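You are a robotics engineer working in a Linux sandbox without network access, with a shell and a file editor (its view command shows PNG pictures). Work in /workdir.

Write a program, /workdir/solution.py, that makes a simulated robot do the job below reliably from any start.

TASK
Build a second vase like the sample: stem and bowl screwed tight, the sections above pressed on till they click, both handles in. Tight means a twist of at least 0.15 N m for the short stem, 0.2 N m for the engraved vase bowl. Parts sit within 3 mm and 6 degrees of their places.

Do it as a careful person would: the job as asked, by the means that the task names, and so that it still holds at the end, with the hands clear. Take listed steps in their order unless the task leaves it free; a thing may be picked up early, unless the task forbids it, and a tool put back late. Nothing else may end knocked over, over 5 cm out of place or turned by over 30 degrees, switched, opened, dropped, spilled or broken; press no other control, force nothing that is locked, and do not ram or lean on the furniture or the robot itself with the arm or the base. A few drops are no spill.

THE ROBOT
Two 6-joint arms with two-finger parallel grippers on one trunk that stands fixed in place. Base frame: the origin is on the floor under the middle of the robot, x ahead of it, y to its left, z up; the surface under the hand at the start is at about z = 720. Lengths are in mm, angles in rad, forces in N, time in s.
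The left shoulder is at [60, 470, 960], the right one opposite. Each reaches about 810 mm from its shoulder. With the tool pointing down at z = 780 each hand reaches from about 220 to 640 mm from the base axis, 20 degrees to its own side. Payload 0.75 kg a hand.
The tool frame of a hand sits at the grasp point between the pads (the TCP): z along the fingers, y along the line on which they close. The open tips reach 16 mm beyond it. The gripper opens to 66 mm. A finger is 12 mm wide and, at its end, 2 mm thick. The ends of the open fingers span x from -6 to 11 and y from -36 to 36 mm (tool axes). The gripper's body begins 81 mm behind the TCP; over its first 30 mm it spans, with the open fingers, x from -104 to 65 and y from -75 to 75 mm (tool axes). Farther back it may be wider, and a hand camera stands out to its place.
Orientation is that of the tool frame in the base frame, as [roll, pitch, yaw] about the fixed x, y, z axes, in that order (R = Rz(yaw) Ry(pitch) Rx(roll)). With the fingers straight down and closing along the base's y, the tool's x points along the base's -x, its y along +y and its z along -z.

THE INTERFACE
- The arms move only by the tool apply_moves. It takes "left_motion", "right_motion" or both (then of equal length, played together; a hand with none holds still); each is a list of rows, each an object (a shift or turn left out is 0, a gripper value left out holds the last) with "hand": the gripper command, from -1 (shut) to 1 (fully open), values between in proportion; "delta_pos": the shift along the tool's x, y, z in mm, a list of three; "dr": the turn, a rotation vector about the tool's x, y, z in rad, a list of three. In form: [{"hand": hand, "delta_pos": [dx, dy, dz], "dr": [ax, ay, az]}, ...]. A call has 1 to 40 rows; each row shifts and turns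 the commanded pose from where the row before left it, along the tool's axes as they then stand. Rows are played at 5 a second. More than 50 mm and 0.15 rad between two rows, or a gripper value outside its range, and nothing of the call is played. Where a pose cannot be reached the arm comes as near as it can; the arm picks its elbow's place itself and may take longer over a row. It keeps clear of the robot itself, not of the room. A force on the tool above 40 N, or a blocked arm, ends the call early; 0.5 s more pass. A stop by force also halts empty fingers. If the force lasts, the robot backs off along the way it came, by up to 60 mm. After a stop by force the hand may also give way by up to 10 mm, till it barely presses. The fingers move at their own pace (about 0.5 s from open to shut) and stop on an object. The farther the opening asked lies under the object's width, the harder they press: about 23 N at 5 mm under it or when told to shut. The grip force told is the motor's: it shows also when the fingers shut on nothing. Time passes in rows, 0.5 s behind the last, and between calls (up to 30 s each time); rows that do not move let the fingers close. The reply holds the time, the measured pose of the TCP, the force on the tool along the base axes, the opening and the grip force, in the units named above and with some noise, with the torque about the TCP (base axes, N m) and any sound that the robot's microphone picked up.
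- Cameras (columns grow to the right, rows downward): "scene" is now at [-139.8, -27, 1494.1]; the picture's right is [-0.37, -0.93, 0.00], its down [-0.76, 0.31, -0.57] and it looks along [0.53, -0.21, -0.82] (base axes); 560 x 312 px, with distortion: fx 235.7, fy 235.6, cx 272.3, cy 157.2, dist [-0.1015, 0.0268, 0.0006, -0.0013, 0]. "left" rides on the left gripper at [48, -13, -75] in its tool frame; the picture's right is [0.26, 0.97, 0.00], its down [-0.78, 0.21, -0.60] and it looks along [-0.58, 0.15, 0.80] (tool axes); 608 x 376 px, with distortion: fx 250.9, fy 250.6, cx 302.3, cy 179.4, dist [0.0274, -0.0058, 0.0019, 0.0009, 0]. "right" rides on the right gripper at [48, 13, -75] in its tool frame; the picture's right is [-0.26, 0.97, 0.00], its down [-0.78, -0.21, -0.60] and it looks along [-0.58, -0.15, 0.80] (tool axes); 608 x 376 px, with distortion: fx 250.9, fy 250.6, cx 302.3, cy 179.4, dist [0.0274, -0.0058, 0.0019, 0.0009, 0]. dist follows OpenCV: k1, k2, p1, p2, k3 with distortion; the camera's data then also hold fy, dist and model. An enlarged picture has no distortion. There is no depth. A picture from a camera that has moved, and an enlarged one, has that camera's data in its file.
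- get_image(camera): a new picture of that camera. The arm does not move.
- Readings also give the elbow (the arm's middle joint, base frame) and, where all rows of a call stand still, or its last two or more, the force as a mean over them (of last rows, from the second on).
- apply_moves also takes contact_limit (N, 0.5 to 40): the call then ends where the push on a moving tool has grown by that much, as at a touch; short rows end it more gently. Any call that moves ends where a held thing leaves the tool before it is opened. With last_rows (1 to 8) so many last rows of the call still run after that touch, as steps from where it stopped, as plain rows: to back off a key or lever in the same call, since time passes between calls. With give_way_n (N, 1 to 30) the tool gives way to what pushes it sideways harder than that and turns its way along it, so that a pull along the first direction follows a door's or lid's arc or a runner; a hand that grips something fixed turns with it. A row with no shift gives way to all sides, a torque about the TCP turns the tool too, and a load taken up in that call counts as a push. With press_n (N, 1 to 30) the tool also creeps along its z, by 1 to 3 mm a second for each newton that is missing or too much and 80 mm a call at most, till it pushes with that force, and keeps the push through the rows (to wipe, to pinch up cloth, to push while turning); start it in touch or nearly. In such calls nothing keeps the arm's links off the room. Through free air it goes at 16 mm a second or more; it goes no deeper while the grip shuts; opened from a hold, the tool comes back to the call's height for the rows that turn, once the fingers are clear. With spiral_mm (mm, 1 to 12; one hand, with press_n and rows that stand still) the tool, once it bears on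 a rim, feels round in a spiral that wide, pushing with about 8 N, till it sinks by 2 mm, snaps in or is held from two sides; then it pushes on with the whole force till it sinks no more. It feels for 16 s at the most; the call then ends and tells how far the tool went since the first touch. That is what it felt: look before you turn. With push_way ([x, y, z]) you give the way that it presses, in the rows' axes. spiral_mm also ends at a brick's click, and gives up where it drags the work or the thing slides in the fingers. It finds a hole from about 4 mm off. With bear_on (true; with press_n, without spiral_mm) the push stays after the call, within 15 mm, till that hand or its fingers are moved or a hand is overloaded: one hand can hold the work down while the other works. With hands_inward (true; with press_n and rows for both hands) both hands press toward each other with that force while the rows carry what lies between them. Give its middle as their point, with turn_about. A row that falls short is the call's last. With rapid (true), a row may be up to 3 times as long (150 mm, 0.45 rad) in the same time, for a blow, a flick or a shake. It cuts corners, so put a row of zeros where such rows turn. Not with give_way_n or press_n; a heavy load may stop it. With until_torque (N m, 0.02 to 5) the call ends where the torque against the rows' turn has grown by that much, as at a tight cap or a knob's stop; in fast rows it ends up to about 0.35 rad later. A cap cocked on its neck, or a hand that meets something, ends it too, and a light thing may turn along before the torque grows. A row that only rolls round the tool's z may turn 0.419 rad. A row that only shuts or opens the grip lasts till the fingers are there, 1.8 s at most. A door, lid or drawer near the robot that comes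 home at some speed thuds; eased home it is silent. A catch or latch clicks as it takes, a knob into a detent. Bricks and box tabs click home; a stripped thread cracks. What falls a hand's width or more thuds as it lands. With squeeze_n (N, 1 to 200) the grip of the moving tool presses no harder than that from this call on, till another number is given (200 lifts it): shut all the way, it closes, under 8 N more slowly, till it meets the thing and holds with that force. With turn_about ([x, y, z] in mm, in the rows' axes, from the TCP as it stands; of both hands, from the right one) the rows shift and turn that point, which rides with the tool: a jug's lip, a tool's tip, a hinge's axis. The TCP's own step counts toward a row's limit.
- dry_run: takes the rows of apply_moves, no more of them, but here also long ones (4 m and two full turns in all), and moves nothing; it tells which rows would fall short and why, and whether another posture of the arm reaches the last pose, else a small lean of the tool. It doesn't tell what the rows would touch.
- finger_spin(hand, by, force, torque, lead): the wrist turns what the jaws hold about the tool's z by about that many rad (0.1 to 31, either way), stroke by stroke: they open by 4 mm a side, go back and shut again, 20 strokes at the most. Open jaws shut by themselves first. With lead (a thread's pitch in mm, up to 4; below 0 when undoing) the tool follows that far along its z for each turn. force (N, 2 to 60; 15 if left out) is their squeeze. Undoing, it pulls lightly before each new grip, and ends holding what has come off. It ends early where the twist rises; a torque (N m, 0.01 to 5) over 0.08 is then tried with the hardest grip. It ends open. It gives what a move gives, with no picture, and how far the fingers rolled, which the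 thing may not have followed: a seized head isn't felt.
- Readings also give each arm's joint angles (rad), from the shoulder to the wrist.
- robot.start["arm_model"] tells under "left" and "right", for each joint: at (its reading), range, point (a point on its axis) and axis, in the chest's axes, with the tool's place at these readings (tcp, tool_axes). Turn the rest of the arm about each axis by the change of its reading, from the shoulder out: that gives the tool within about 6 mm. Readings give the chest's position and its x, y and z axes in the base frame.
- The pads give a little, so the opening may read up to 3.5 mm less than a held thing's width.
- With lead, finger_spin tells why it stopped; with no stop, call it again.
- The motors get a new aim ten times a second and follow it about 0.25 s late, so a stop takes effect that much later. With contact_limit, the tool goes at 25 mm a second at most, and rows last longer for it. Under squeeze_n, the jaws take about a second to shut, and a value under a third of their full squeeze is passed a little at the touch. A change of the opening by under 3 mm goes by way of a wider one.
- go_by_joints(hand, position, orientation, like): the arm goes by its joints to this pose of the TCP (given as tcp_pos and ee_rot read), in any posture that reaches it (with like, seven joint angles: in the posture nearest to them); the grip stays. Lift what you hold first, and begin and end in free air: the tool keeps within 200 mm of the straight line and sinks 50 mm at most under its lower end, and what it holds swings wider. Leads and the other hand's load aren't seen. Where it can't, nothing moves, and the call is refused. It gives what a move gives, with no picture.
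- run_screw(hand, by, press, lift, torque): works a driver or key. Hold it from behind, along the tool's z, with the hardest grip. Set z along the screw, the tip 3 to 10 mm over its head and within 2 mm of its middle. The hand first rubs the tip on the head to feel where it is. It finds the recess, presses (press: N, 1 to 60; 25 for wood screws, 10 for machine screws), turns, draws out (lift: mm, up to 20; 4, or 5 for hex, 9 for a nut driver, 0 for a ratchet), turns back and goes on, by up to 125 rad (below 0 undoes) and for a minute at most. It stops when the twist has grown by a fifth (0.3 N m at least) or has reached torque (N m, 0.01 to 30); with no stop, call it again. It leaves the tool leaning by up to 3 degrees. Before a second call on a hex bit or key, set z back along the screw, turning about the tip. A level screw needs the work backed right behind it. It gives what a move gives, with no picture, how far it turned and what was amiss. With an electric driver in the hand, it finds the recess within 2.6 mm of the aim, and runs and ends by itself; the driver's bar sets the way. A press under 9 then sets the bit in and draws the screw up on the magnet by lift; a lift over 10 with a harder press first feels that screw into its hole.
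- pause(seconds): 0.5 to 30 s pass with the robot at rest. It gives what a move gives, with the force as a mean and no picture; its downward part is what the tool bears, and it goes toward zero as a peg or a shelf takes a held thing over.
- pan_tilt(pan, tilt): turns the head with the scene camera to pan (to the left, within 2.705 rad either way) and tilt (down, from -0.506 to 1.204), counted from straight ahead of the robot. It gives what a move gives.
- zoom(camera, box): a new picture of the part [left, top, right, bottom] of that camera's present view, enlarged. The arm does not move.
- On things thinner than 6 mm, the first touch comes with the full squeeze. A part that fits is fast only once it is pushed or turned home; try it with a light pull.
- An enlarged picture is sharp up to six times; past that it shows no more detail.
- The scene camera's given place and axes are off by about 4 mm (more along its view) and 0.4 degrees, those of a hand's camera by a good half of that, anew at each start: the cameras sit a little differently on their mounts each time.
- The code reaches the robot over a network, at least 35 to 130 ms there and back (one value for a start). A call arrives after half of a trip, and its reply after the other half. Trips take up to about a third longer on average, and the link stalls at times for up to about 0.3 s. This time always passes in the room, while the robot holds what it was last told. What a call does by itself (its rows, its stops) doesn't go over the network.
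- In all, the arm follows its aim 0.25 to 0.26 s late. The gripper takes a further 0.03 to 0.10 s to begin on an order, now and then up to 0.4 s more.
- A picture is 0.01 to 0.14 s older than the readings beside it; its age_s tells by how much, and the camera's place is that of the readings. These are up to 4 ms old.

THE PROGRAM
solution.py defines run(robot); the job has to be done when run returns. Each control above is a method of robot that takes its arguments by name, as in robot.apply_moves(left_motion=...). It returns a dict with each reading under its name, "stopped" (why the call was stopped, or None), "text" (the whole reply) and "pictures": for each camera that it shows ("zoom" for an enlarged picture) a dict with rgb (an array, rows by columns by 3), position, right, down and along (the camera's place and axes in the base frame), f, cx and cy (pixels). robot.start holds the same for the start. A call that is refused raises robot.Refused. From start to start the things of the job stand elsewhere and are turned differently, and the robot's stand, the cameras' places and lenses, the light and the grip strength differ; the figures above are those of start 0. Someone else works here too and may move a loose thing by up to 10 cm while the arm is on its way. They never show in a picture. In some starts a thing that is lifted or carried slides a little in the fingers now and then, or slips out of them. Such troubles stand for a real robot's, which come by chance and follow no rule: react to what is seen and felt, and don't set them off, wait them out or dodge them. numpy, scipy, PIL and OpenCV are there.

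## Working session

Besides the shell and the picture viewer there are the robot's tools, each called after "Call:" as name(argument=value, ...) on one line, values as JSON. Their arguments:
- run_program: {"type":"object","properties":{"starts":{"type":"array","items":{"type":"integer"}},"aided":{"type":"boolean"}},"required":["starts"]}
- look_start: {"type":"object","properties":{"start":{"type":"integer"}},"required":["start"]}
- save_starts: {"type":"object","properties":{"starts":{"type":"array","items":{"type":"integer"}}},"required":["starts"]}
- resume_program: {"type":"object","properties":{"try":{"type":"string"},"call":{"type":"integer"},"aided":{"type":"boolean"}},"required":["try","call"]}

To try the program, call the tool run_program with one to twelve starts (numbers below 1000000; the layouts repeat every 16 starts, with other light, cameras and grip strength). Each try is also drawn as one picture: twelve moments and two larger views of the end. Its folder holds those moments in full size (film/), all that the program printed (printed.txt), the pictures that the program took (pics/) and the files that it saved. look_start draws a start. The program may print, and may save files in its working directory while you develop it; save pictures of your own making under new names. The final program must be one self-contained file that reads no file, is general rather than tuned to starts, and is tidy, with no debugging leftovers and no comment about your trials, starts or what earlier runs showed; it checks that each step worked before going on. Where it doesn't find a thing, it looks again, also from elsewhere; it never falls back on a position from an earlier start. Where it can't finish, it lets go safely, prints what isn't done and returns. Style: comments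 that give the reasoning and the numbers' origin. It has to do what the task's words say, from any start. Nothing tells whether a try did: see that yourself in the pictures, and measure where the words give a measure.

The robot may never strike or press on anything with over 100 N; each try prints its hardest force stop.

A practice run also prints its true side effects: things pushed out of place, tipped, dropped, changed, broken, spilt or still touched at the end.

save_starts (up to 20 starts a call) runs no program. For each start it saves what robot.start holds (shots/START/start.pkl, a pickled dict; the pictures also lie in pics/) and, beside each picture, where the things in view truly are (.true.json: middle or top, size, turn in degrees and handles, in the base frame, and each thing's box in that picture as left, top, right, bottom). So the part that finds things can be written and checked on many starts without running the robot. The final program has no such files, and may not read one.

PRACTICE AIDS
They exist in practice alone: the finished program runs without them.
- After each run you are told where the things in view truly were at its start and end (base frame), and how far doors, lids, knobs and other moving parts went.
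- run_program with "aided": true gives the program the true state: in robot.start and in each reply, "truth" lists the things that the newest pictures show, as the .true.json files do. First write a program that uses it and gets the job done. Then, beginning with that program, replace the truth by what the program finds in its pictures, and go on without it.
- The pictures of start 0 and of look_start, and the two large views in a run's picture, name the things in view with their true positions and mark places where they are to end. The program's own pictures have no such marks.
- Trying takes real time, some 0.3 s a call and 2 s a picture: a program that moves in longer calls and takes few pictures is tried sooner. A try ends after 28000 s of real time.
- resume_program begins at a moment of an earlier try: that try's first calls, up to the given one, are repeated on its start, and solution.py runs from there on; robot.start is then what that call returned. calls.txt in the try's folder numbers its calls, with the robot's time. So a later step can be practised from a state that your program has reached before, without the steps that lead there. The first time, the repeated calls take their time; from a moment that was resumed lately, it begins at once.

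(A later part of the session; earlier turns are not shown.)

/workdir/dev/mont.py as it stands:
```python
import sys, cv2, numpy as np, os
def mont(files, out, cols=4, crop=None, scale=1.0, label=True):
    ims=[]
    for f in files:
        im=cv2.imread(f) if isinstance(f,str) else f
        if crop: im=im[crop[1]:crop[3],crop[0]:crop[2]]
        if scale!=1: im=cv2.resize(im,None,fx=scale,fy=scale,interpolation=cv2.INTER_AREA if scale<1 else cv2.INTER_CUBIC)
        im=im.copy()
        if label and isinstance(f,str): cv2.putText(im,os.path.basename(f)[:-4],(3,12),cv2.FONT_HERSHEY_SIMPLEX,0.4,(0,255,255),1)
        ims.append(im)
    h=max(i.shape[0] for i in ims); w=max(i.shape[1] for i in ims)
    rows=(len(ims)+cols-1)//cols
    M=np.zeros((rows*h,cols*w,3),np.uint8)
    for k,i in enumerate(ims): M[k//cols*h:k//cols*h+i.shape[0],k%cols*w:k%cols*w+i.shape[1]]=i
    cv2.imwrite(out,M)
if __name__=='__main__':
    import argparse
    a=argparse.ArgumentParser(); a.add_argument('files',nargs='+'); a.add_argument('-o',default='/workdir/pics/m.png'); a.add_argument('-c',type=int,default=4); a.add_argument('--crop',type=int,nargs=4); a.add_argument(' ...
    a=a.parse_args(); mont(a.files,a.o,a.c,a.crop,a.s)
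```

```bash
cd /workdir; cat src/e_arm.py | sed -n 150,542p
```

```text
    def tool_at(self, q):
        return frame(self.base) @ self.chain.pose(np.asarray(q) + self.offsets)

    @property
    def tool(self):
        return self.tool_at(self.q)

    def postures(self, poses, near=None, loosely=False):
        """The joint readings that put the tool truly at the poses; NaN if out of reach or near a singular posture.

        Plans keep a reserve, which the corrections on the spot (loosely) may use up.
        """
        stack = frame(-self.base) @ np.reshape(poses, (-1, 4, 4))
        q = self.chain.solve(stack, self.chain.guess(stack) if near is None else [near + self.offsets] * len(stack)) - self.offsets
        reserve, sideways = (0.04, 3.1) if loosely else (0.14, 1.6)
        low = np.maximum(self.chain.range[:, 0], [-3.1, -3.1, 0.22 + reserve, -sideways, 0.16, -3.1]) + reserve
        high = np.minimum(self.chain.range[:, 1], [3.1, 3.1, 2.7, sideways, 3.1, 3.1]) - reserve
        return np.where(((q > low) & (q < high)).all(1, keepdims=True), q, np.nan).reshape(*np.shape(poses)[:-2], 6)

    def reach(self, poses, near=None):
        """The postures for poses that the arm is about to take."""
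        q = self.postures(poses, near, loosely=True)
        if np.isnan(q).any():
            raise Trouble(f'the {self.hand} arm cannot reach its place')
        return q

    def learn(self):
        """Fits joint offsets, base and mount to the sightings: (posture, the hand camera's true pose, its covariance)."""
        prior = np.diag(vec(0.02, 0.02, 0.03, 0.06, 0.06, 0.08, 6, 6, 4, 0.5, 0.5, 0.4, 0.003, 0.003, 0.003) ** -2.0)
        x = np.r_[self.offsets, self.base, difference(self.mount, self.first_mount)]
        for _ in range(4):
            normal, right = prior.copy(), -prior @ x
            for q, seen, cov in self.sightings:
                tool = self.chain.pose(q + x[:6])
                expected = tool @ twist(x[9:], self.first_mount[:3, 3]) @ self.first_mount
                J = np.c_[self.chain.jacobian(q + x[:6], expected[:3, 3])[1], np.eye(6)[:, :3], np.kron(np.eye(2), tool[:3, :3])]
                error = difference(seen, shifted(expected, x[6:9]))
                weight = np.linalg.inv(2 * cov + spread(0.7, 0.002))
                weight /= max(1.0, error @ weight @ error / 20) if len(self.sightings) > 2 else 1.0
                normal += J.T @ weight @ J
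                right += J.T @ weight @ error
            x = x + np.linalg.solve(normal, right)
        self.offsets, self.base = x[:6], x[6:9]
        self.mount = twist(x[9:], self.first_mount[:3, 3]) @ self.first_mount

    # -- keeping clear

    def cover(self, gap=None):
        """Balls in the tool frame that cover the fingers, the hand and what it holds."""
        load = [] if self.held is None else [placed(shape.balls, self.hold @ place) for shape, place in self.held.pieces]
        return np.vstack([hand_balls(self.gap if gap is None else gap), *load])

    def balls(self, q, gap=None):
        """The same in the base frame (..., n, centre and radius), with those of the forearm."""
        T, points, _ = self.chain.links(np.asarray(q) + self.offsets)
        part = vec(0.2, 0.36, 0.55, 0.78, 1.0)[:, None]
        centres = points[..., 4:5, :] * (1 - part) + points[..., 2:3, :] * part
        forearm = np.concatenate([centres, np.broadcast_to(vec(52, 50, 35, 35, 50)[:, None], centres.shape[:-1] + (1,))], -1)
        return np.concatenate([placed(self.cover(gap), T), forearm], -2) + [*self.base, 0]

    def room(self, q, posts, gap=None, low=False):
        """The least distance to the posts and to the cell's floor; if `low`, only the hand's body keeps off the table."""
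        balls = self.balls(q, gap)
        bottoms, first = balls[..., 2] - balls[..., 3], 2 * len(FINGER_BALLS)
        height = bottoms[..., first:first + len(HAND_BALLS)] - TABLE - 6 if low else bottoms - self.cell.floor
        return np.minimum(distance(balls, posts).min(-1), height.min(-1))

    def apart(self, q, others):
        """The least distance to the other arm in its postures, less 15 mm for the doubt in both."""
        return between_balls(self.balls(q), self.other.balls(others, OPEN).reshape(-1, 4)) - 15

    def clearance(self, q, posts):
        return np.minimum(self.room(q, posts), self.apart(q, self.other.q))

    @property
    def other(self):
        return self.cell.arms['left' if self.hand == 'right' else 'right']

    def between(self, a, b, step=12.0):
        """Postures from a (left out) to b, straight in the joints and about `step` mm apart."""
        sweep = np.abs(b - a) @ SWEEP
        count = int(0.7 * sweep / step) + 1
        return a + (b - a) * (np.arange(1, count + 1) / count)[:, None]

    def route(self, goal, posts):
        """Postures that lead to the goal, well clear of everything; None if there is no way."""
        ends = self.clearance(np.array([self.q, goal]), posts)

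        def free(a, b, margin):
            path = self.between(a, b, 20.0)
            # Near its two ends a route may be as close to things as those ends are.
            away = [np.abs(path - end) @ SWEEP for end in (self.q, goal)]
            need = np.minimum(margin, np.minimum(ends[0] - 2 + 0.12 * away[0], ends[1] - 2 + 0.12 * away[1]))
            return (self.clearance(path, posts) > need).all()

        random = np.random.default_rng(0)
        for margin in (35.0, 22.0):
            if free(self.q, goal, margin):
                return [goal]
            vias = []
            for _ in range(260):
                # Vias lie round the direct way, mostly raised or drawn in toward the shoulder.
                via = self.q + (goal - self.q) * np.clip(random.uniform(-0.3, 1.3) + random.normal(0, 0.3, 6), 0, 1)
                via += random.uniform(0, 1) * (vec(0, -0.5, 0.3, 0, 0.1, 0) + random.normal(0, 1, 6) * vec(0.2, 0.3, 0.4, 0, 0.3, 0.3))
                if (via > self.chain.range[:, 0] + 0.1).all() and (via < self.chain.range[:, 1] - 0.1).all() \
                        and via[4] > 0.3 and 0.4 < via[2] < 2.6 and self.tool_at(via)[2, 2] < -0.6:
                    vias.append(via)
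            vias.sort(key=lambda v: norm(v - self.q) + norm(v - goal))
            first, last = [], []
            for via in vias:
                if self.clearance(via, posts) < margin:
                    continue
                leaves, arrives = free(self.q, via, margin), free(via, goal, margin)
                if leaves and arrives:
                    return [via, goal]
                if leaves or arrives:
                    (first if leaves else last).append(via)
            for a, b in sorted(((a, b) for a in first[:14] for b in last[:14]), key=lambda pair: norm(pair[0] - pair[1])):
                if free(a, b, margin):
                    return [a, b, goal]
        return None

    def skim(self, goal, posts):
        """Postures that carry the load to the goal low over the table, as one carries what may slip; None if there are none."""
        poses = self.tool_at(np.vstack([self.q, self.between(self.q, goal, 8.0)]))      # they give the hand's turn
        (start, end), posts = poses[[0, -1], :3, 3], np.array(posts)
        part, ends = np.linspace(0, 1, len(poses))[:, None], distance(self.balls([self.q, goal]), posts).min(-1)
        choices = []
        for bulge in (0, 40, -40, 80, -80):
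            line = start + (end - start) * part + bulge * unit(np.cross(UP, end - start)) * np.sin(math.pi * part)
            if bulge and not self.cell.among_kit(line[len(line) // 2]):
                continue
            poses[:, :3, 3] = line
            balls, run = placed(self.cover(), poses), np.r_[0, np.cumsum(np.linalg.norm(np.diff(line[:, :2], axis=0), axis=1))]
            margin = np.clip(np.minimum(ends[0] + 0.3 * run, ends[1] + 0.3 * (run[-1] - run)) - 1, 2, 16)
            # Each ball passes over the posts that it comes near, and keeps off the table as it does at the ends.
            side = np.maximum(np.hypot(balls[..., 0:1] - posts[:, 0], balls[..., 1:2] - posts[:, 1]) - posts[:, 2], 0)
            over = (balls[..., 3:] + margin[:, None, None]) ** 2 - side ** 2
            needed = np.where(over > 0, posts[:, 3] + np.sqrt(np.abs(over)), 0).max(-1)
            needed = np.maximum(needed, np.minimum(balls[[0, -1], :, 2].min(0), TABLE + 40 + balls[0, :, 3]))
            heights = line[:, 2] + (needed - balls[..., 2]).max(1)
            heights[[0, -1]] = np.maximum(heights[[0, -1]], line[[0, -1], 2])
            poses[:, 2, 3] = (heights - 1.5 * np.abs(run[:, None] - run)).max(1)        # no steeper than 3 in 2
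            path = np.vstack([self.q, self.postures(poses, loosely=True), goal])
            steps = np.abs(np.diff(path, axis=0))
            if (steps[:, 3:] < 0.5).all() and (distance(self.balls(path[1:-1]), posts).min(-1) > margin - 2).all() \
                    and self.apart(path, self.other.q).min() > min(self.apart([self.q, goal], self.other.q).min() - 5, 15):
                choices.append((steps @ SWEEP @ (self.tool_at(path[1:])[:, 2, 3] - TABLE), path))
        return min(choices, key=lambda choice: choice[0])[1] if choices else None

    # -- moving

    def play(self, poses, opening=None, **options):
        """Plays commanded poses as rows. The robot rounds rows to 0.1 mm and 0.01 degree, so they are rounded here."""
        rows = []
        for k, T in enumerate(poses):
            D = inverse(self.command) @ T
            shift, turn = D[:3, 3].round(1), np.radians(np.degrees(rotvec(D[:3, :3])).round(2))
            self.command = self.command @ frame(shift, rot(turn))
            rows.append({'delta_pos': shift.tolist(), 'dr': turn.tolist()})
            if (len(poses) - 1 - k) % 4 == 0:
                aim = self.chain.solve(self.command[None], [self.aim])[0]
                self.aim = np.where(np.isnan(aim), self.aim, aim)
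        if opening is not None:
            rows[0]['hand'] = float(np.clip(2 * opening / OPEN - 1, -1, 1))
        for i in range(0, len(rows), 40):
            reply = self.cell.call('apply_moves', **{self.hand + '_motion': rows[i:i + 40]}, **options)
            lost = self.held is not None and (self.gap < 0.6 * self.width or 'left the tool' in reply['text'])
            if lost:
                self.cell.miss(self.held)
                self.held = None
            if reply['stopped'] or 'short by' in reply['text']:
                self.resync()
                raise Trouble(f"the {self.hand} arm stopped: {reply['stopped'] or 'out of reach'}")
            if lost:
                raise Trouble(f'the {self.hand} hand lost its load')

    def shift(self, by, step=2.0):
        """Shifts the tool without turning the command: such rows scatter by 0.3 mm, rows that turn by 1 mm."""
        joints = np.linalg.solve(self.chain.jacobian(self.q + self.offsets)[1], np.r_[by, 0, 0, 0])
        by, count = self.chain.jacobian(self.q)[1][:3] @ joints, int(norm(by) / step) + 1
        self.play([shifted(self.command, by * k / count) for k in range(1, count + 1)])

    def send(self, aims, **options):
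        """Plays commanded postures, split where a row would be too long."""
        poses, self.way = [self.command], None
        for before, aim in zip([self.aim] + list(aims), aims):
            D = inverse(poses[-1]) @ self.chain.pose(aim)
            count = int(max(norm(D[:3, 3]) / 42, norm(rotvec(D[:3, :3])) / 0.135)) + 1
            poses += list(self.chain.pose(before + (aim - before) * (np.arange(1, count + 1) / count)[:, None]))
        self.play(poses[1:], **options)

    def follow(self, path, **options):
        """Takes the joints along a path of readings; each command leads its joint by the friction."""
        path = np.vstack([self.q, path])
        sag, play = self.friction.T
        slack, aims, run = np.clip(self.q - self.aim, sag - play, sag + play), [], np.zeros(6)
        for before, q in zip(path, path[1:]):
            way = np.sign(q - before) * (np.abs(q - before) > 1e-4)
            run = np.where(way * run < 0, 0, run) + way * np.abs(q - before)
            wanted = np.where(way != 0, sag - way * play, slack)
            if np.abs(wanted - slack).max() > 0.008:    # take up the play first, so that all joints start together
                aims.append(before - wanted)
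            slack = wanted
            aims.append(q - slack)
        self.send(aims + aims[-1:], **options)
        self.note_friction(run, norm((path[-1] - path[0])[1:3]))

    def note_friction(self, run, distance):
        """A Kalman step for sag and play of each joint that has just run one way."""
        self.doubt[:, 0, 0] += (0.6 * SAG * distance) ** 2 + 0.0004 ** 2
        for joint in np.flatnonzero(np.abs(run) > 0.005):
            row, doubt = vec(1, -np.sign(run[joint])), self.doubt[joint]
            gain = doubt @ row / (row @ doubt @ row + SCATTER[joint] ** 2)
            surprise = self.q[joint] - self.aim[joint] - row @ self.friction[joint]
            self.friction[joint] += gain * np.clip(surprise, -0.012, 0.012)
            self.doubt[joint] -= np.outer(gain, row @ doubt)

    def resync(self):
        """Sets the command anew where the arm stands: no reading tells it after a call that ended early."""
        T = self.chain.pose(self.q - self.friction[:, 0])
        position, angles = T[:3, 3].round(1), Rotation.from_matrix(T[:3, :3]).as_euler('xyz').round(3)
        self.command = frame(position, Rotation.from_euler('xyz', angles).as_matrix())
        self.aim, self.way = self.q - self.friction[:, 0], None
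        with contextlib.suppress(self.cell.robot.Refused):
            self.cell.call('go_by_joints', hand=self.hand, position=position.tolist(), orientation=angles.tolist(),
                           like=np.insert(self.q, 2, 0).tolist())

    def travel(self, goal, posts, **options):
        """Goes round the posts to a posture. False if there is no way."""
        loaded = self.held is not None
        path = self.skim(goal, posts) if loaded and not self.cell.missing else None
        if path is not None:
            self.follow(paced(path, 18), **options)
            return True
        if loaded and self.room(self.q, posts) < 0:
            self.rise(30)
        route = self.route(goal, posts)
        if route is not None:
            self.follow(np.vstack([paced(leg, 22 if loaded else 34) for leg in zip([self.q] + route, route)]), **options)
        return route is not None

    def line(self, T, step):
        """Poses that lead straight to the pose T, about `step` mm apart."""
        start = self.tool
        way = difference(T, start)
        count = int(max(norm(way[:3]), 150 * norm(way[3:])) / step) + 1
        return [twist(way * k / count, start[:3, 3]) @ start for k in range(1, count + 1)]

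    def glide(self, T, step=8.0):
        self.follow(self.reach(self.line(T, step), self.q))

    def retreat(self, by, step=8.0):
        """Shifts the tool away from something, as far as the arm reaches."""
        path = self.postures(self.line(shifted(self.tool, by), step), self.q, loosely=True)
        path = list(itertools.takewhile(lambda q: np.isfinite(q[0]), path))
        if path:
            self.follow(path)

    def rise(self, by, step=8.0):
        self.retreat(UP * by, step)

    def back_off(self, by=55):
        self.retreat(-by * self.tool[:3, 2])

    def settle(self, T, point=(0, 0, 0), within=0.6):
        """Brings a point of the tool (tool frame) over its place at the pose T, ready to go on straight down.

        The joints come in slowly from the side on which they will go on, so that no play is left to take up.
        Returns how far beside its place the point is.
        """
        q, goal = self.reach(T, self.q), apply(T, point)
        J = self.chain.jacobian(q + self.offsets)[1]
        joints = np.linalg.inv(J)[:3, :3]       # of the three big joints, per mm of shift
        way = np.sign(joints @ -UP) * [0, 1, 1] + [1, 0, 0]
        for size in (1.0, 1.5, 2.1, 2.1, None):     # a longer run-up leaves more room to steer
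            if self.way is not None and self.creep(goal, point, within, joints) or size is None:
                return norm((goal - apply(self.tool, point))[:2])
            lead = way * vec(0.005, 0.007 * size, 0.014 * size)
            lead -= joints @ UP * max(5 * size + np.linalg.solve(joints, lead)[2], 0)       # it ends 5 mm high at least
            lead = np.r_[lead, np.linalg.solve(J[3:, 3:], -J[3:, :3] @ lead)]
            self.follow([q - (1 + k / 5 / size) * lead for k in range(5, -1, -1)])
            self.way = way.copy()

    def creep(self, goal, point, within, joints):
        """Takes the point to the goal in small steps, give or take 2 mm of height. False if the arm has to back up.

        Each step slips by about 0.5 mm more or less than told. Shoulder and elbow only go on the way they came,
        which costs height; the first joint may turn back through its play.
        """
        for _ in range(10):
            error = goal - apply(self.tool, point)
            if error[2] > 1.2:
                return False
            if norm(error[:2]) < within and error[2] > -2.5:
                return True
            part = 0.8 if norm(error) < 4 else 0.55
            aside = part * error * [1, 1, 0]
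            sink = max(*(-(joints @ aside) / (joints @ -UP))[1:], -part * error[2] - 1.2 * (part == 0.8))
            if sink + error[2] > 1.2 or norm(aside) > 6:
                return False
            turn = (joints @ aside)[0]
            if turn * self.way[0] < -0.0005:
                self.way[0] *= -1
                aside += np.linalg.solve(joints, vec(self.way[0] * 1.7 * self.friction[0, 1], 0, 0))
            self.shift(aside - UP * sink, 1.0)
        return False

    def lower(self, by, stride, steer=0.0, lag=3.5, short=2.0):
        """Shifts straight down from a settled pose, `stride` mm to a call, and checks that nothing is in the way.

        steer: the slope with which it may make up for a sideways drift.
        lag: how far it may fall behind. Friction makes up to 3 mm, twice that where the elbow turns back; each mm more takes 2 N.
        short: how far from its end it may be held up.
        """
        start, told = self.tool[:3, 3], 0.0
        # Eased, the first joint won't slip on. Under a leaning tool the wrist would answer that with a swerve.
        rest = 0.4 * self.chain.jacobian(self.q)[1][:3, 0] * (self.q - self.aim)[0] * (self.tool[2, 2] < -0.95)
        rubs = [0.3, 0.6, 1.0, 1.5] * (self.held is not None)
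        for _ in range(int(by / stride) + 6):
            gone = start - self.tool[:3, 3]
            step, aside = min(stride, 0.9 * (by - gone[2])), 0.8 * gone * [1, 1, 0]
            if step < 0.55:
                return
            self.shift(unit(aside) * min(norm(aside), steer * step) - UP * step + rest * (told == 0), max(stride / 4, 1.0))
            told += step
            while 0.92 * told - (sunk := start[2] - self.tool[2, 3]) > lag:
                if by - sunk < short:
                    return
                if not rubs:
                    raise Trouble(f'something is in the way of the {self.hand} hand')
                self.stir(rubs.pop(0))

    def stir(self, force):
        """Pushes a load that is caught on the rim of its hole to all sides in turn, with so many N, while it bears down.

        The first joint pushes sideways, the wrist's pitch to and fro. The other joints keep up the downward push of about 4 N.
        """
        J = self.chain.jacobian(self.q + self.offsets, self.held.place - self.base)[1]
        sag, play = self.friction.T
        middle = np.where(vec(1, 0, 0, 0, 1, 0), self.q - sag - 4 * J[2] / STIFFNESS, self.aim)
        reach = play + force * np.hypot(*J[:2]) / STIFFNESS
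        self.send([middle + reach * vec(math.sin(angle), 0, 0, 0, math.cos(angle), 0) for angle in np.arange(11) * math.pi / 5]
                  + [middle] * 2)

    def touch_down(self):
        """Shifts down till the hand lags 3 mm behind, which takes about 6 N: its load stands."""
        start = self.tool[2, 3]
        for k in range(1, 8):
            self.shift(-UP * 2.5)
            if 2.5 * k - (start - self.tool[2, 3]) > 3:
                return
        raise Trouble(f'the {self.hand} hand does not meet the table')

    def close_on(self, thing, width, squeeze=FULL):
        """Shuts the fingers on a thing and checks that they stopped at its width."""
        self.play([self.command] * (4 if squeeze == FULL else 9), 0, squeeze_n=squeeze)
        if not 0.6 * width < self.gap < width + 4.5:
            raise Trouble(f'the fingers stopped at {self.gap:.0f} mm instead of {width:.0f}')
        self.held, self.width = thing, self.gap
        self.carry(thing.pose)

    def carry(self, pose):
        """Notes the pose at which the load is now."""
        self.held.pose, self.hold = pose, inverse(self.tool) @ pose

    @property
    def askew(self):
        """Whether the load is held so far from its top that it cannot be stood on the table."""
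        return self.hold[2, 2] > -0.45

    def let_go(self, opening):
        self.held = None
        self.play([self.command] * 4, min(opening, OPEN))

    def press(self, force, rows=2):
        """Presses down with what the hand holds, by commanding the soft joints beyond where they stand.

        Friction swallows about 5 N of the force.
        """
        J = self.chain.jacobian(self.q + self.offsets, None if self.held is None else self.held.place - self.base)[1]
        aim = self.q - self.friction[:, 0] - J[2] * force / STIFFNESS
        self.send([self.aim + (aim - self.aim) * min(k / rows, 1) for k in range(1, rows + 2)])

    def roll(self, angle):
        count = int(abs(angle) / 0.4) + 1
        self.play([self.command @ frame(R=rot([0, 0, angle * k / count])) for k in range(1, count + 1)])

    def orbit(self, angle, sink=0.0):
        """Turns the hand about the line between the middles of its pads, while it sinks by so many mm."""
        count = int(abs(angle) / 0.14) + 1
        self.play([shifted(self.command @ twist(vec(0, 0, 0, 0, 0, angle * k / count), vec(PAD, 0, 0)), -UP * sink * k / count)
                   for k in range(1, count + 1)])
```

```bash
cd /workdir; export OMP_NUM_THREADS=1 OPENBLAS_NUM_THREADS=1; OV=/tmp/ova timeout 200 python3 dev/replay.py 037_start70 14 | tail -2; ls /tmp/ova; cat src/c_parts.py
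```

```text
stopped
 772 1575 END real 35 cpu 35
0647_observe.jpg
0648_observe.jpg
0667_observe.jpg
0668_observe.jpg
0675_pin_down.jpg
0677_pin_down.jpg
0678_pin_down.jpg
0686_observe.jpg
0687_observe.jpg
0706_pin_down.jpg
0715_pin_down.jpg
0721_track.jpg
0723_observe.jpg
0724_observe.jpg
0728_track.jpg
0730_observe.jpg
0731_observe.jpg
0749_observe.jpg
0750_observe.jpg
0760_observe.jpg
0761_observe.jpg
0768_observe.jpg
0769_observe.jpg
log.txt


# ---------------------------------------------------------------- the kit
# Profiles (radius, height in mm) were fitted to enlarged pictures of each part, to about 0.15 mm.
# The seat heights add up to the sample's 288 mm.

def turned(colour, seat, *profile, more=(), pillars=(), fold=0, faint=None):
    profile = np.reshape(profile, (-1, 2))
    return Shape(colour, [Lathe(profile, faint), *more], [(0, 0, *profile.max(0)), *pillars], seat, fold)


def fluted_rim():
    angle = np.linspace(0, 2 * math.pi, 240, endpoint=False)
    radius = 26.6 + 2.2 * np.cos(8 * angle)
    points = np.c_[radius * np.cos(angle), radius * np.sin(angle), np.full(240, 44.4)]
    return Wire(points, np.roll(points, -1, axis=0) - np.roll(points, 1, axis=0), True)


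LUG = vec(31, 0, 28)        # the mouth of a handle's socket on the shoulder
LUGS = [solid for x in (LUG[0], -LUG[0]) for solid in (box((x - 7, x + 7), (-6.6, 6.6), (12, 28)), square(x, 3.45, 28))]

SHAPES = {
    'foot': turned('brass', 22.0, 0, 0, 32.9, 0, 33.1, 4, 26.7, 8.4, 20.3, 13, 16.6, 16.2, 14.3, 18.6, 13, 22.05,
                   3.67, 22.05, 3.67, 42.3, 3.1, 43.1, 0, 43.1),
    'bead': turned('black', 10.0, 4.44, 0, 15.3, 0, 17.7, 1.55, 18.5, 5, 17.7, 8.45, 15.3, 10, 4.44, 10),
    'stem': turned('brass', 30.0, 4.9, 0, 11.9, 0, 11.9, 3, 9.4, 6, 10.15, 7.35, 13.55, 11.15, 14.3, 14.9, 13.5, 18.9,
                   10.15, 22.6, 9.4, 24, 11.9, 26.9, 11.9, 29.95, 4.74, 29.95, 4.74, 38.6, 3.9, 39.9, 0, 39.9, 0, 12, 4, 12),
    'bowl': turned('brass', 50.0, 5.3, 0, 12.95, 0, 12.85, 6.1, 14.1, 9.85, 17.3, 15.4, 21.4, 21.3, 25.1, 28.7, 27.85, 37.1,
                   28.9, 42.3, 28.9, 50.1, 26.45, 50.1, 26.45, 55, 25.3, 56.1, 24.6, 56.1, 24.45, 50.7, 25, 45, 22.5, 29,
                   14.3, 20, 13, 14, 0, 14, 0, 10, 5, 10),
    'band': turned('copper', 16.0, 27.25, 0, 29.25, 0, 29.95, 1.6, 29.8, 3.8, 29.8, 12.3, 29.95, 14.2, 29.3, 16.05,
                   25.55, 16.05, 25.55, 21, 24.35, 22.05, 23.7, 22.05, 23.7, 15.1, 27.25, 12),
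    'shoulder': turned('brass', 43.0, 26.5, 0, 29.15, 0, 29.15, 9, 28.6, 13.35, 25.45, 22.1, 20.7, 30.2, 15.75, 37.4, 14.05, 41.6,
                       13.6, 43.2, 10.55, 43.2, 10.55, 49, 9.6, 50.2, 8.75, 50.2, 8.7, 42.4, 12.8, 35.8, 23, 22, 26.5, 8,
                       more=LUGS, pillars=[(x, 0, 9.6, 28) for x in (LUG[0], -LUG[0])], fold=2),
    'collar': turned('copper', 14.0, 11.3, 0, 13.9, 0, 15.6, 2.1, 15.95, 3.5, 16, 10.3, 15.35, 11.7, 13.05, 14.05,
                     9.5, 14.05, 9.5, 20, 8.55, 21.05, 7.7, 21.05, 7.7, 13.2, 11.3, 11.9),
    'neck': turned('black', 36.0, 10.3, 0, 12.9, 0, 12.35, 11.7, 11.45, 18, 10.9, 25.9, 10.9, 35.9, 8.2, 35.9, 8.2, 41.5,
                   7.1, 42.85, 6.35, 42.85, 6.35, 34.8, 7.7, 31.6, 10.3, 7),
    'knop': turned('brass', 22.0, 8.95, 0, 11.35, 0, 13.95, 3.35, 15.6, 8.9, 15.75, 12.2, 14.95, 16.1, 13.45, 19.5, 10.55, 22,
                   7.1, 22, 7.1, 27.6, 6.15, 28.9, 5.3, 28.9, 5.3, 21, 11, 16, 8.95, 7),
    'mouth': turned('brass', 45.0, 7.4, 0, 10.25, 0, 10.25, 11.1, 11.35, 19.1, 13.3, 26.9, 15.7, 32.55, 19.5, 38.5, 23, 44,
                    22, 44, 14.5, 33, 8.5, 18.2, 7.3, 7.1, more=[fluted_rim()], pillars=[(0, 0, 28.8, 45)], fold=8, faint=34),
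}
ORDER = list(SHAPES)
SEATS = dict(zip(ORDER, np.cumsum([0] + [shape.seat for shape in SHAPES.values()])))    # each section's bottom on the vase

# A handle's frame is at the bottom of its square peg, with x toward its bow.
PEG = 12.0
HANDLE = Shape('brass', [Tube([0, 18.8, 2, 26, 9.1, 33.5, 16.5, 41.3, 18.4, 50.9, 18.8, 63.1, 12.5, 72.9, 5.2, 77.8, -3.4, 75.9,
                               -6.1, 69.2, -3.7, 63.9, 1.4, 62.1], 3.95),
                         box((-5.05, 5.05), (-5.05, 5.05), (PEG, 18.7)), box((-3, 3), (-3, 3), (0, PEG))],
               [(-2, 0, 9, 82), (7, 0, 9, 82), (15, 0, 9, 78)])
SOCKETS = [frame(R=rot(UP * turn)) @ frame(LUG - UP * PEG) for turn in (0, math.pi)]     # in the shoulder's frame
BLOCK = Shape('wood', [box((-50, 50), (-25, 25), (0, 24))], [(x, y, 18, 24) for x in (-37, -12, 12, 37) for y in (-12, 12)],
              fold=2)
# Of the sample's sign only the sloping label is modelled.
SIGN = Shape('white', [Hull([(x, y, z + dz) for x, z in ((-15, 4), (12, 24)) for y in (-35, 35) for dz in (0, 0.3)])],
             [(0, y, 23, 27) for y in (-24, 0, 24)])
# The robot's own base plate, as far as it hides and overhangs the table (from dry runs and pictures).
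PLATE_EDGE, PLATE_TOP = 186.0, 835.0
PLATE = Shape('grey', [box((-200, PLATE_EDGE), (-600, 600), (600, PLATE_TOP), drawn=False)])

# What is to be found on the table, as lists of pieces.
KIT = {'sample': [(SHAPES[name], frame(UP * SEATS[name])) for name in ORDER]
       + [(HANDLE, frame(UP * SEATS['shoulder']) @ socket) for socket in SOCKETS],
       'block': [(BLOCK, np.eye(4))] + [(HANDLE, frame([x, 0, 24 - PEG], rot(-UP * math.pi / 2))) for x in (-28, 28)],
       'sign': [(SIGN, np.eye(4))],
       **{name: [(shape, np.eye(4))] for name, shape in SHAPES.items()}}
PARTS = {**SHAPES, 'handle': HANDLE, 'block': BLOCK}


def resting(shape, tilt, roll):
    """The pose of a shape that is rolled about its axis, tilted (degrees) and laid on the origin."""
    R = rot([math.radians(tilt), 0, 0]) @ rot(UP * math.radians(roll))
    return frame([*(-R[:2, 2] * shape.height / 2), -shape.lowest(R)], R)


# How a part can come to lie after a fall: the tilts that put its centre of mass over a broad face of its hull.
# Flat rings may also lean on a neighbour.
RESTS = {PARTS[name]: [resting(PARTS[name], tilt, roll) for tilt in tilts for roll in (rolls if tilt % 180 else [0])]
         for name, tilts, rolls in (('foot', (0, 127), [0]), ('bead', (0, 20), [0]), ('stem', (0, 81, 99), [0]),
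                                    ('bowl', (0, 67, 136, 180), [0]), ('band', (0, 17, 90, 163, 180), [0]),
                                    ('shoulder', (0, 119), [0, -25, 25]), ('collar', (0, 25, 90, 125, 180), [0]),
                                    ('neck', (0, 93), [0]), ('knop', (0, 75, 100, 128), [0]),
                                    ('mouth', (0, 68, 180), [0, 22.5]))}
# A handle may lie flat, stand on its back, or lean on something in any way.
TUMBLES = Rotation.from_euler('zxz', list(itertools.product(range(0, 360, 30), (54, 72, 90, 108, 126), range(0, 360, 10))),
                              degrees=True).as_matrix()


def fingers(gap):
    """Both fingers in the tool frame, as fitted to pictures: a wedge at the tip, and a rough bound behind it."""
    tip = [(x, y, 16) for x in (-1.2, 8.7) for y in (-0.1, 1.5)]
    middle = [(x, y, -30) for x in (-18.2, 17.7) for y in (4.65, 22.2)]
    root = [(x, y, z) for x, z in ((-22, -62), (30, -55), (28, -40)) for y in (6, 28)]
    solids = []
    for side in (1, -1):
        place = lambda corners: (np.array(corners) + [0, gap / 2, 0]) * [1, side, 1]
        solids += [Hull(place(tip + middle), above=-22), Hull(place(middle + root), drawn=False)]
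    return Shape('black', solids)
```

```bash
cd /workdir; for s in 64 65 66 67 68 69 71 72 73 75; do echo "== $s"; awk '/STEP 13/{f=1} /STEP 15/{f=0} f' runs/037_start$s/log.txt | grep 'lug error\|orbit\|observe\|heard\|lower 1[0-9]\|regard' | awk '/lug error/{printf "L%s ", $5; next} /orbit/{printf "\n  orbit %s %s\n  ", $4, substr($0,index($0,"[")); next} /regard/{printf "\n   %s", substr($0,index($0,"regard")); next} /observe/{printf "\n   %s", substr($0,index($0,"observe"),190); next} /heard/{print}' | grep -v 'observe first vase.*z 24[0-9]' ; echo; done 2>&1 | cut -c1-200 | sed 's/cam \[[^]]*\] //' | head -150
```

```text
== 64
L-0.00 
   regard 0.88 [-2.1  -0.29  0.85] [ 0.4 -2.3  0.3]L0.01 
   observe first vase 760:0.87 top 0:0.00 fing 0.27 part 250:0.86 slid [ 0.7  0.2 -1.3] vase [ 0.9 -0.9 -0.2] rel [ -9.78 -17.89] z 167.1 tilt 0.4
   observe  vase 672:0.88 top 0:0.00 fing 0.32 part 244:0.90 slid [-0.1 -0.   0.4] vase [-0.  -0.   0.2] rel [-0.07 -0.  ] z 159.7 tilt 1.6
   observe  vase 732:0.85 top 0:0.00 fing 0.31 part 225:0.88 slid [ 0.1  0.5 -0.8] vase [-0.2 -0.4  0.7] rel [-0.47  0.34] z 144.3 tilt 1.6L0.01 
  orbit 3.2 [-4.21 -3.35  1.16] F [ 2.2 -1.5 -0.3] tz 0.22 gap 53.9
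  L0.03 
   regard 0.77 [-0.35 -0.18 -0.42] [0.8 0.  0. ]
   regard 0.82 [-2.55  0.97  0.2 ] [ 0.3 -4.7  0.3]L-0.03 
   observe first vase 789:0.86 top 74:0.30 fing 0.32 part 253:0.88 slid [ 0.7  0.2 -0.6] vase [-1.2  2.2 -2.3] rel [ -8.6  -21.02] z 168.5 tilt 1.1
   observe  vase 722:0.84 top 65:0.32 fing 0.31 part 253:0.90 slid [ 0.1 -0.1  0.4] vase [-0.1 -0.3  0.2] rel [-0.14  0.13] z 159.7 tilt 1.1
   observe  vase 763:0.84 top 55:0.33 fing 0.35 part 221:0.89 slid [ 1.4  0.6 -1.5] vase [-0.3 -0.4  0.7] rel [-0.77  0.22] z 144.2 tilt 0.2

== 65
L0.01 
   regard 0.88 [-0.76  0.01  1.14] [ 0.9 -3.   0.8]L-0.02 
   observe first vase 712:0.94 top 0:0.00 fing 0.19 part 254:0.88 slid [ 0.4  0.3 -1.6] vase [ 1.8  2.8 -1.5] rel [-12.11 -20.57] z 168.5 tilt 1.0
   observe  vase 616:0.94 top 0:0.00 fing 0.10 part 246:0.91 slid [ 0.2 -0.2  0.4] vase [-0.2 -0.2 -0.1] rel [ 0.34 -0.26] z 160.1 tilt 2.2
   observe  vase 617:0.93 top 0:0.00 fing 0.10 part 252:0.90 slid [ 0.1 -0.   0.4] vase [0.2 0.2 0.6] rel [-0.55 -0.59] z 157.6 tilt 1.6
   observe  vase 613:0.94 top 0:0.00 fing 0.13 part 249:0.89 slid [-0.1  0.  -0.2] vase [-0.1 -0.1 -0.6] rel [-0.41 -0.37] z 159.3 tilt 2.0
   observe  vase 688:0.92 top 0:0.00 fing 0.12 part 167:0.90 slid [-2.7 -0.4  1.7] vase [ 0.2 -0.4  0.2] rel [-0.05  0.04] z 144.1 tilt 3.0L0.00 
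  orbit 3.2 [-3.45 -3.04  1.28] F [ 1.8 -3.1  1. ] tz 0.23 gap 53.8
  L0.02 
   regard 0.96 [-0.73  0.75  1.01] [ 0.9 -3.1  0.9]L0.01 
   observe first vase 693:0.73 top 118:0.27 fing 0.15 part 240:0.88 slid [ 1.6  0.4 -0.2] vase [-6.4  8.1 -7.5] rel [ -4.54 -26.37] z 171.6 tilt 0.9
   observe  vase 615:0.87 top 60:0.30 fing 0.06 part 235:0.89 slid [-1.  -0.2 -2.3] vase [-0.3 -0.5  3.3] rel [ 0.24 -0.39] z 158.7 tilt 2.0
   observe  vase 649:0.88 top 58:0.38 fing 0.08 part 227:0.93 slid [0.2 0.  0.1] vase [-0.3 -0.2  0.2] rel [ 0.   -0.11] z 144.5 tilt 1.8

== 66
L0.00 
   regard 0.82 [-2.81  0.65  0.25] [ 0.5 -4.4 -0.6]L-0.01 
   observe first vase 773:0.91 top 0:0.00 fing 0.99 part 249:0.87 slid [ 0.5  0.4 -0.1] vase [2.7 1.4 0.3] rel [-10.47 -19.96] z 164.7 tilt 2.3
   observe  vase 665:0.93 top 0:0.00 fing 0.97 part 249:0.84 slid [ 0.4 -0.   0.9] vase [ 0.  -0.1 -0.2] rel [ 0.19 -0.29] z 158.5 tilt 1.2
   observe  vase 714:0.90 top 0:0.00 fing 0.94 part 219:0.88 slid [-0.   0.9 -1.2] vase [-0.7 -0.7  1. ] rel [-0.65  0.74] z 144.5 tilt 1.7L0.01 
  orbit 3.2 [-3.06 -3.6   1.17] F [ 2.3 -4.   1.3] tz 0.2 gap 53.9
  L0.02 
   regard 0.84 [-1.84  0.4   1.61] [-0.4 -3.1 -0.9]L0.00 
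   observe first vase 802:0.87 top 75:0.36 fing 0.97 part 252:0.87 slid [ 0.3  0.3 -2.4] vase [ 0.5 -2.5  0.1] rel [ -9.68 -16.06] z 167.9 tilt 0.4
   observe  vase 727:0.86 top 78:0.38 fing 0.99 part 262:0.87 slid [0.4 0.1 0.5] vase [ 0.   0.1 -0. ] rel [-0.59 -0.8 ] z 157.3 tilt 1.3
   observe  vase 727:0.87 top 74:0.35 fing 1.00 part 258:0.84 slid [-0.   0.1  0.2] vase [ 0. -0.  0.] rel [ 0.15 -0.1 ] z 160.1 tilt 1.8
   observe  vase 762:0.85 top 70:0.40 fing 0.94 part 218:0.89 slid [ 0.3  0.7 -1.2] vase [-0.7 -0.6  0.8] rel [-0.55  0.46] z 144.0 tilt 2.1

== 67
L0.00 
   regard 0.88 [-1.46  0.09  1.05] [ 0.4 -2.6 -0.1]L-0.00 
   observe first vase 745:0.91 top 0:0.00 fing 0.84 part 244:0.85 slid [ 0.2  0.1 -1.1] vase [ 1.4 -1.1 -2.4] rel [ -7.49 -17.04] z 170.4 tilt 0.1
   observe  vase 672:0.87 top 0:0.00 fing 0.75 part 251:0.85 slid [-0.1  0.   0.4] vase [ 0.1 -0.2  0.3] rel [-0.3  -0.06] z 158.8 tilt 1.7
   observe  vase 726:0.89 top 0:0.00 fing 0.72 part 160:0.81 slid [ 1.9 -0.7 -0.3] vase [ 0.  -0.2  0.3] rel [-0.19 -0.16] z 143.8 tilt 0.9L0.00 
  orbit 3.2 [-5.76 -4.09 -1.39] F [0.2 0.1 0.3] tz 0.21 gap 52.8
  L0.44 
  orbit 0.4 [-1.02  0.4  -1.22] F [-1.   1.3  0.4] tz 0.2 gap 51.1
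  L0.17 
   regard 0.91 [-1.58 -0.42  0.33] [ 0.6 -4.5  0.8]L-0.01 
   observe first vase 916:0.83 top 85:0.27 fing 0.83 part 232:0.87 slid [ 0.5  0.3 -1.7] vase [ 2.8 -2.7 -3. ] rel [ -6.12 -15.95] z 171.2 tilt 1.2
   observe  vase 808:0.80 top 80:0.26 fing 0.78 part 240:0.85 slid [ 0.5 -0.   1. ] vase [ 0.1 -0.  -0.2] rel [ 0.16 -0.46] z 159.1 tilt 1.9
   observe  vase 830:0.84 top 71:0.27 fing 0.78 part 166:0.80 slid [ 0.2 -0.   0.5] vase [0.1 0.  0.2] rel [-0.23  0.06] z 144.1 tilt 1.9

== 68
L-0.00 
   regard 0.81 [-1.63 -0.19  2.67] [ 0.3 -2.4  1.2]L-0.00 
   observe first vase 717:0.90 top 0:0.00 fing 0.59 part 266:0.86 slid [ 0.6  0.3 -2.4] vase [-0.3 -0.4  0.1] rel [-12.54 -17.02] z 167.5 tilt 0.6
   observe  vase 630:0.90 top 0:0.00 fing 0.50 part 260:0.93 slid [ 0.1 -0.1  0.2] vase [ 0.5 -0.5 -0. ] rel [-0.8   0.32] z 159.1 tilt 1.3
   observe  vase 622:0.90 top 0:0.00 fing 0.52 part 262:0.92 slid [-0.  -0.   0.1] vase [ 0.2 -0.   0.1] rel [-0.04 -0.29] z 158.1 tilt 1.8
   observe  vase 682:0.87 top 0:0.00 fing 0.58 part 214:0.89 slid [ 1.2 -0.1 -0.8] vase [-0.7 -0.3  0.6] rel [-0.49  0.26] z 143.9 tilt 1.3L0.00 
  orbit 3.1 [-4.1  -3.63  0.66] F [ 3.  -2.7  2.1] tz 0.2 gap 54.2
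  L-0.02 
   regard 0.96 [-1.28 -0.23 -0.21] [-0.3 -1.9 -0.4]L0.10 
   observe first vase 828:0.85 top 82:0.34 fing 0.63 part 248:0.86 slid [ 0.5 -0.  -0.7] vase [ 3.3  1.2 -0.6] rel [-12.62 -18.89] z 167.9 tilt 1.7
   observe  vase 746:0.86 top 80:0.30 fing 0.54 part 247:0.89 slid [-0.1 -0.1  0.6] vase [-0.   0.3 -0.2] rel [-0.16 -0.18] z 158.7 tilt 0.8
   observe  vase 807:0.86 top 66:0.39 fing 0.58 part 181:0.89 slid [-3.6 -0.7  1.1] vase [-0.1 -0.6  0.5] rel [ 0.29 -0.9 ] z 145.4 tilt 3.4

== 69
L-0.00 
   regard 0.88 [-1.25  0.26  1.39] [ 0.8 -2.6  0.3]L0.00 
   observe first vase 742:0.94 top 0:0.00 fing 0.28 part 247:0.90 slid [ 0.2  0.1 -1.2] vase [ 0.5 -0.5 -4. ] rel [ -8.92 -17.24] z 170.5 tilt 0.6
   observe  vase 672:0.93 top 0:0.00 fing 0.23 part 245:0.87 slid [0.3 0.1 0.3] vase [ 0.1 -0.6  0.2] rel [-0.21  0.08] z 159.1 tilt 1.6
   observe  vase 718:0.92 top 0:0.00 fing 0.24 part 215:0.91 slid [ 1.9 -0.  -1.3] vase [ 0.  -0.2  0.2] rel [-0.54 -0.35] z 144.7 tilt 0.1L0.00 
  orbit 3.1 [-3.07 -4.09  2.04] F [ 1.5 -2.9  0.3] tz 0.22 gap 54.4
  L-0.05 
   regard 0.85 [-0.25 -0.27 -1.44] [ 0.4 -0.9 -0.9]L0.10 
   observe first vase 948:0.79 top 166:0.81 fing 0.27 part 232:0.78 slid [-0.8 -0.3  2.4] vase [ 1.7  1.8 -3.1] rel [-10.42 -16.92] z 165.7 tilt 1.4
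   observe  vase 873:0.81 top 153:0.39 fing 0.26 part 236:0.88 slid [ 0.2  0.4 -1.4] vase [ 0.8  0.2 -0.1] rel [-1.62 -0.99] z 160.2 tilt 2.8
   observe  vase 871:0.81 top 154:0.38 fing 0.22 part 230:0.84 slid [ 0.1 -0.  -0.2] vase [ 0.1  0.  -0.1] rel [ 0.01 -0.47] z 160.1 tilt 1.6
   observe  vase 870:0.82 top 131:0.31 fing 0.23 part 159:0.89 slid [ 0.7 -0.1 -0.2] vase [-0.2 -0.4  0.1] rel [-0.05 -0.2 ] z 144.6 tilt 1.4

== 71
L-0.02 
   regard 0.88 [-1.74 -0.58  1.72] [ 1.  -4.7  1.2]L0.01 
   observe first vase 735:0.97 top 0:0.00 fing 0.82 part 257:0.91 slid [ 0.8  0.3 -2.1] vase [-1.1  0.5 -1.6] rel [ -9.63 -18.91] z 167.7 tilt 2.5
   observe  vase 667:0.94 top 0:0.00 fing 0.74 part 254:0.92 slid [0.2 0.  0.1] vase [ 0.4 -0.7  0.2] rel [-0.4   0.28] z 160.2 tilt 1.6
   observe  vase 667:0.94 top 0:0.00 fing 0.74 part 255:0.92 slid [-0.2 -0.1 -0.2] vase [ 0.  0. -0.] rel [-0.39 -0.12] z 160.5 tilt 1.7
   observe  vase 727:0.93 top 0:0.00 fing 0.76 part 167:0.92 slid [-1.4 -0.6  1.5] vase [-0.3 -0.3  0.3] rel [-0.12 -0.09] z 143.7 tilt 2.8L0.01 
  orbit 3.1 [-2.62 -4.07  1.61] F [ 2.5 -3.3  0.5] tz 0.21 gap 53.5
  L0.01 
   regard 0.93 [-0.85  0.16 -0.98] [ 0.6 -2.1 -0.9]L0.00 
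   observe first vase 781:0.91 top 55:0.31 fing 0.80 part 253:0.87 slid [-0.3 -0.2  0.1] vase [ 1.7  3.4 -0.3] rel [-13.02 -18.35] z 167.7 tilt 1.7
   observe  vase 697:0.92 top 52:0.38 fing 0.75 part 258:0.87 slid [0.3 0.1 0.7] vase [ 0.2 -0.   0.3] rel [-0.23 -0.09] z 158.1 tilt 1.3
   observe  vase 737:0.89 top 45:0.40 fing 0.72 part 209:0.90 slid [ 1.4  0.3 -0.9] vase [-0.4 -0.3  0.1] rel [-0.59  0.09] z 144.0 tilt 0.9

== 72
L-0.00 
   regard 0.85 [-1.93 -0.49  1.87] [ 0.7 -3.   0.5]L-0.04 
   observe first vase 723:0.91 top 0:0.00 fing 0.58 part 253:0.86 slid [ 0.5  0.2 -1.6] vase [ 0.3  0.4 -3.3] rel [ -9.1  -18.44] z 171.9 tilt 1.2
   observe  vase 651:0.89 top 0:0.00 fing 0.49 part 251:0.93 slid [-0.1  0.   0.2] vase [ 0.3 -0.2  0.2] rel [-0.27 -0.54] z 157.2 tilt 1.8
   observe  vase 693:0.89 top 0:0.00 fing 0.49 part 198:0.93 slid [ 1.5 -0.2 -0.7] vase [-0.4 -0.4  0.2] rel [-0.28 -0.02] z 143.8 tilt 1.0L0.01 
  orbit 3.2 [-3.12 -4.08  1.44] F [ 2.1 -1.9  1.6] tz 0.18 gap 52.9
  L0.19 
   regard 0.96 [-1.77  0.38 -0.  ] [ 0.3 -2.5 -0. ]L-0.03 
   observe first vase 797:0.86 top 70:0.23 fing 0.59 part 247:0.88 slid [ 0.2  0.1 -0.9] vase [-4.5  6.2 -3. ] rel [ -0.9 -25.5] z 168.3 tilt 0.7
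   observe  vase 721:0.84 top 67:0.21 fing 0.56 part 247:0.86 slid [ 0.2 -0.1  0.7] vase [-0.1  0.3 -0.2] rel [ 0.16 -0.65] z 157.2 tilt 1.6
   observe  vase 794:0.84 top 61:0.28 fing 0.58 part 152:0.88 slid [ 0.5 -0.1  0.4] vase [-0.  -0.3  0.2] rel [-0.13  0.02] z 143.6 tilt 1.4

== 73
L-0.01 
   regard 0.78 [-1.84 -0.21 -0.45] [ 1.1 -2.5  1.8]L-0.01 
   observe first vase 761:0.94 top 0:0.00 fing 0.32 part 259:0.87 slid [0.2 0.2 0.5] vase [ 1.3  1.4 -0.8] rel [-11.1  -19.88] z 163.7 tilt 0.4
   observe  vase 682:0.94 top 0:0.00 fing 0.30 part 252:0.90 slid [0.5 0.1 0.5] vase [ 0.1 -0.2  0. ] rel [-0.26 -0.49] z 159.5 tilt 1.1
   observe  vase 724:0.92 top 0:0.00 fing 0.26 part 227:0.95 slid [-0.2  0.7 -0.5] vase [-0.5 -0.5  0.3] rel [-0.68  0.53] z 145.0 tilt 1.8L0.01 
  orbit 3.2 [-4.38 -4.67 -2.82] F [ 0.2 -1.4  0.9] tz 0.16 gap 52.7
  L0.25 
   regard 0.73 [-1.11 -0.19  2.37] [ 0.7 -5.   1.8]L0.03 
   observe first vase 881:0.76 top 173:0.73 fing 0.33 part 249:0.82 slid [ 0.5  0.2 -0.8] vase [ 5.1  5.8 -0.8] rel [ -9.63 -25.26] z 168.6 tilt 1.5
   observe  vase 757:0.74 top 177:0.67 fing 0.31 part 257:0.82 slid [-0.1 -0.3  0.5] vase [ 1.6 -0.2 -0.1] rel [-1.42  0.32] z 156.9 tilt 0.4
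   observe  vase 754:0.74 top 178:0.73 fing 0.32 part 255:0.80 slid [-0.1 -0.  -0.3] vase [0.2 0.1 0.1] rel [-0.1 -0.5] z 158.5 tilt 1.8
   observe  vase 790:0.77 top 144:0.78 fing 0.30 part 175:0.75 slid [ 0.1 -0.4  0.4] vase [-0.7 -0.3  0.1] rel [0.76 1.06] z 144.2 tilt 2.7

== 75
L0.01 
   regard 0.87 [ 0.07 -1.64 -1.29] [ 1.3 -0.   0.4]
   regard 0.78 [-1.55  0.07  1.64] [ 0.6 -2.2  0.2]L-0.02 
   observe first vase 739:0.93 top 0:0.00 fing 0.67 part 254:0.85 slid [ 0.2  0.2 -2. ] vase [-1.7  0.8 -2. ] rel [ -5.92 -20.68] z 166.6 tilt 0.3
   observe  vase 668:0.92 top 0:0.00 fing 0.53 part 246:0.91 slid [0.5 0.2 0.6] vase [0.4 0.1 0.4] rel [ 0.34 -1.3 ] z 155.3 tilt 1.2
   observe  vase 651:0.91 top 0:0.00 fing 0.56 part 256:0.89 slid [-0.  -0.1  0.1] vase [ 0.1  0.  -0.2] rel [ 0.16 -0.46] z 159.9 tilt 1.8
   observe  vase 739:0.90 top 0:0.00 fing 0.51 part 164:0.91 slid [ 0.1  0.7 -0.2] vase [-0.4 -0.3  0.2] rel [-0.68  0.59] z 143.9 tilt 1.8L0.02 
  orbit 3.2 [-2.99 -4.   -5.07] F [ 2.4 -3.   4.3] tz 0.26 gap 50.9
  L0.47 
  orbit 0.5 [-1.15 -0.81 -0.6 ] F [0.  0.7 0.2] tz 0.17 gap 55.0
  L0.13 
   regard 0.86 [-1.65  0.53 -1.54] [ 0.4 -2.  -0.9]L-0.02 
   observe first vase 808:0.85 top 76:0.24 fing 0.62 part 247:0.85 slid [0.1 0.2 0.4] vase [-1.2  1.  -2.1] rel [ -4.3  -18.89] z 168.5 tilt 1.2
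   observe  vase 744:0.85 top 77:0.32 fing 0.63 part 255:0.88 slid [0.4 0.  0.6] vase [0.  0.2 0.1] rel [-1.05 -0.9 ] z 157.8 tilt 1.4
   observe  vase 736:0.86 top 76:0.33 fing 0.62 part 251:0.88 slid [-0.  -0.1  0. ] vase [ 0.  -0.  -0.4] rel [-0.28 -0.44] z 160.1 tilt 1.8
   observe  vase 782:0.84 top 67:0.37 fing 0.60 part 226:0.85 slid [ 1.8  0.8 -2. ] vase [-0.6 -0.7  0.9] rel [-0.73  0.  ] z 144.8 tilt 1.0
```

```bash
cd /workdir; python3 dev/mont.py /tmp/ova/{0721_track,0728_track,0730_observe,0731_observe,0760_observe,0761_observe,0768_observe,0769_observe}.jpg -c 3 -s 1
```

```text
(no output)
```

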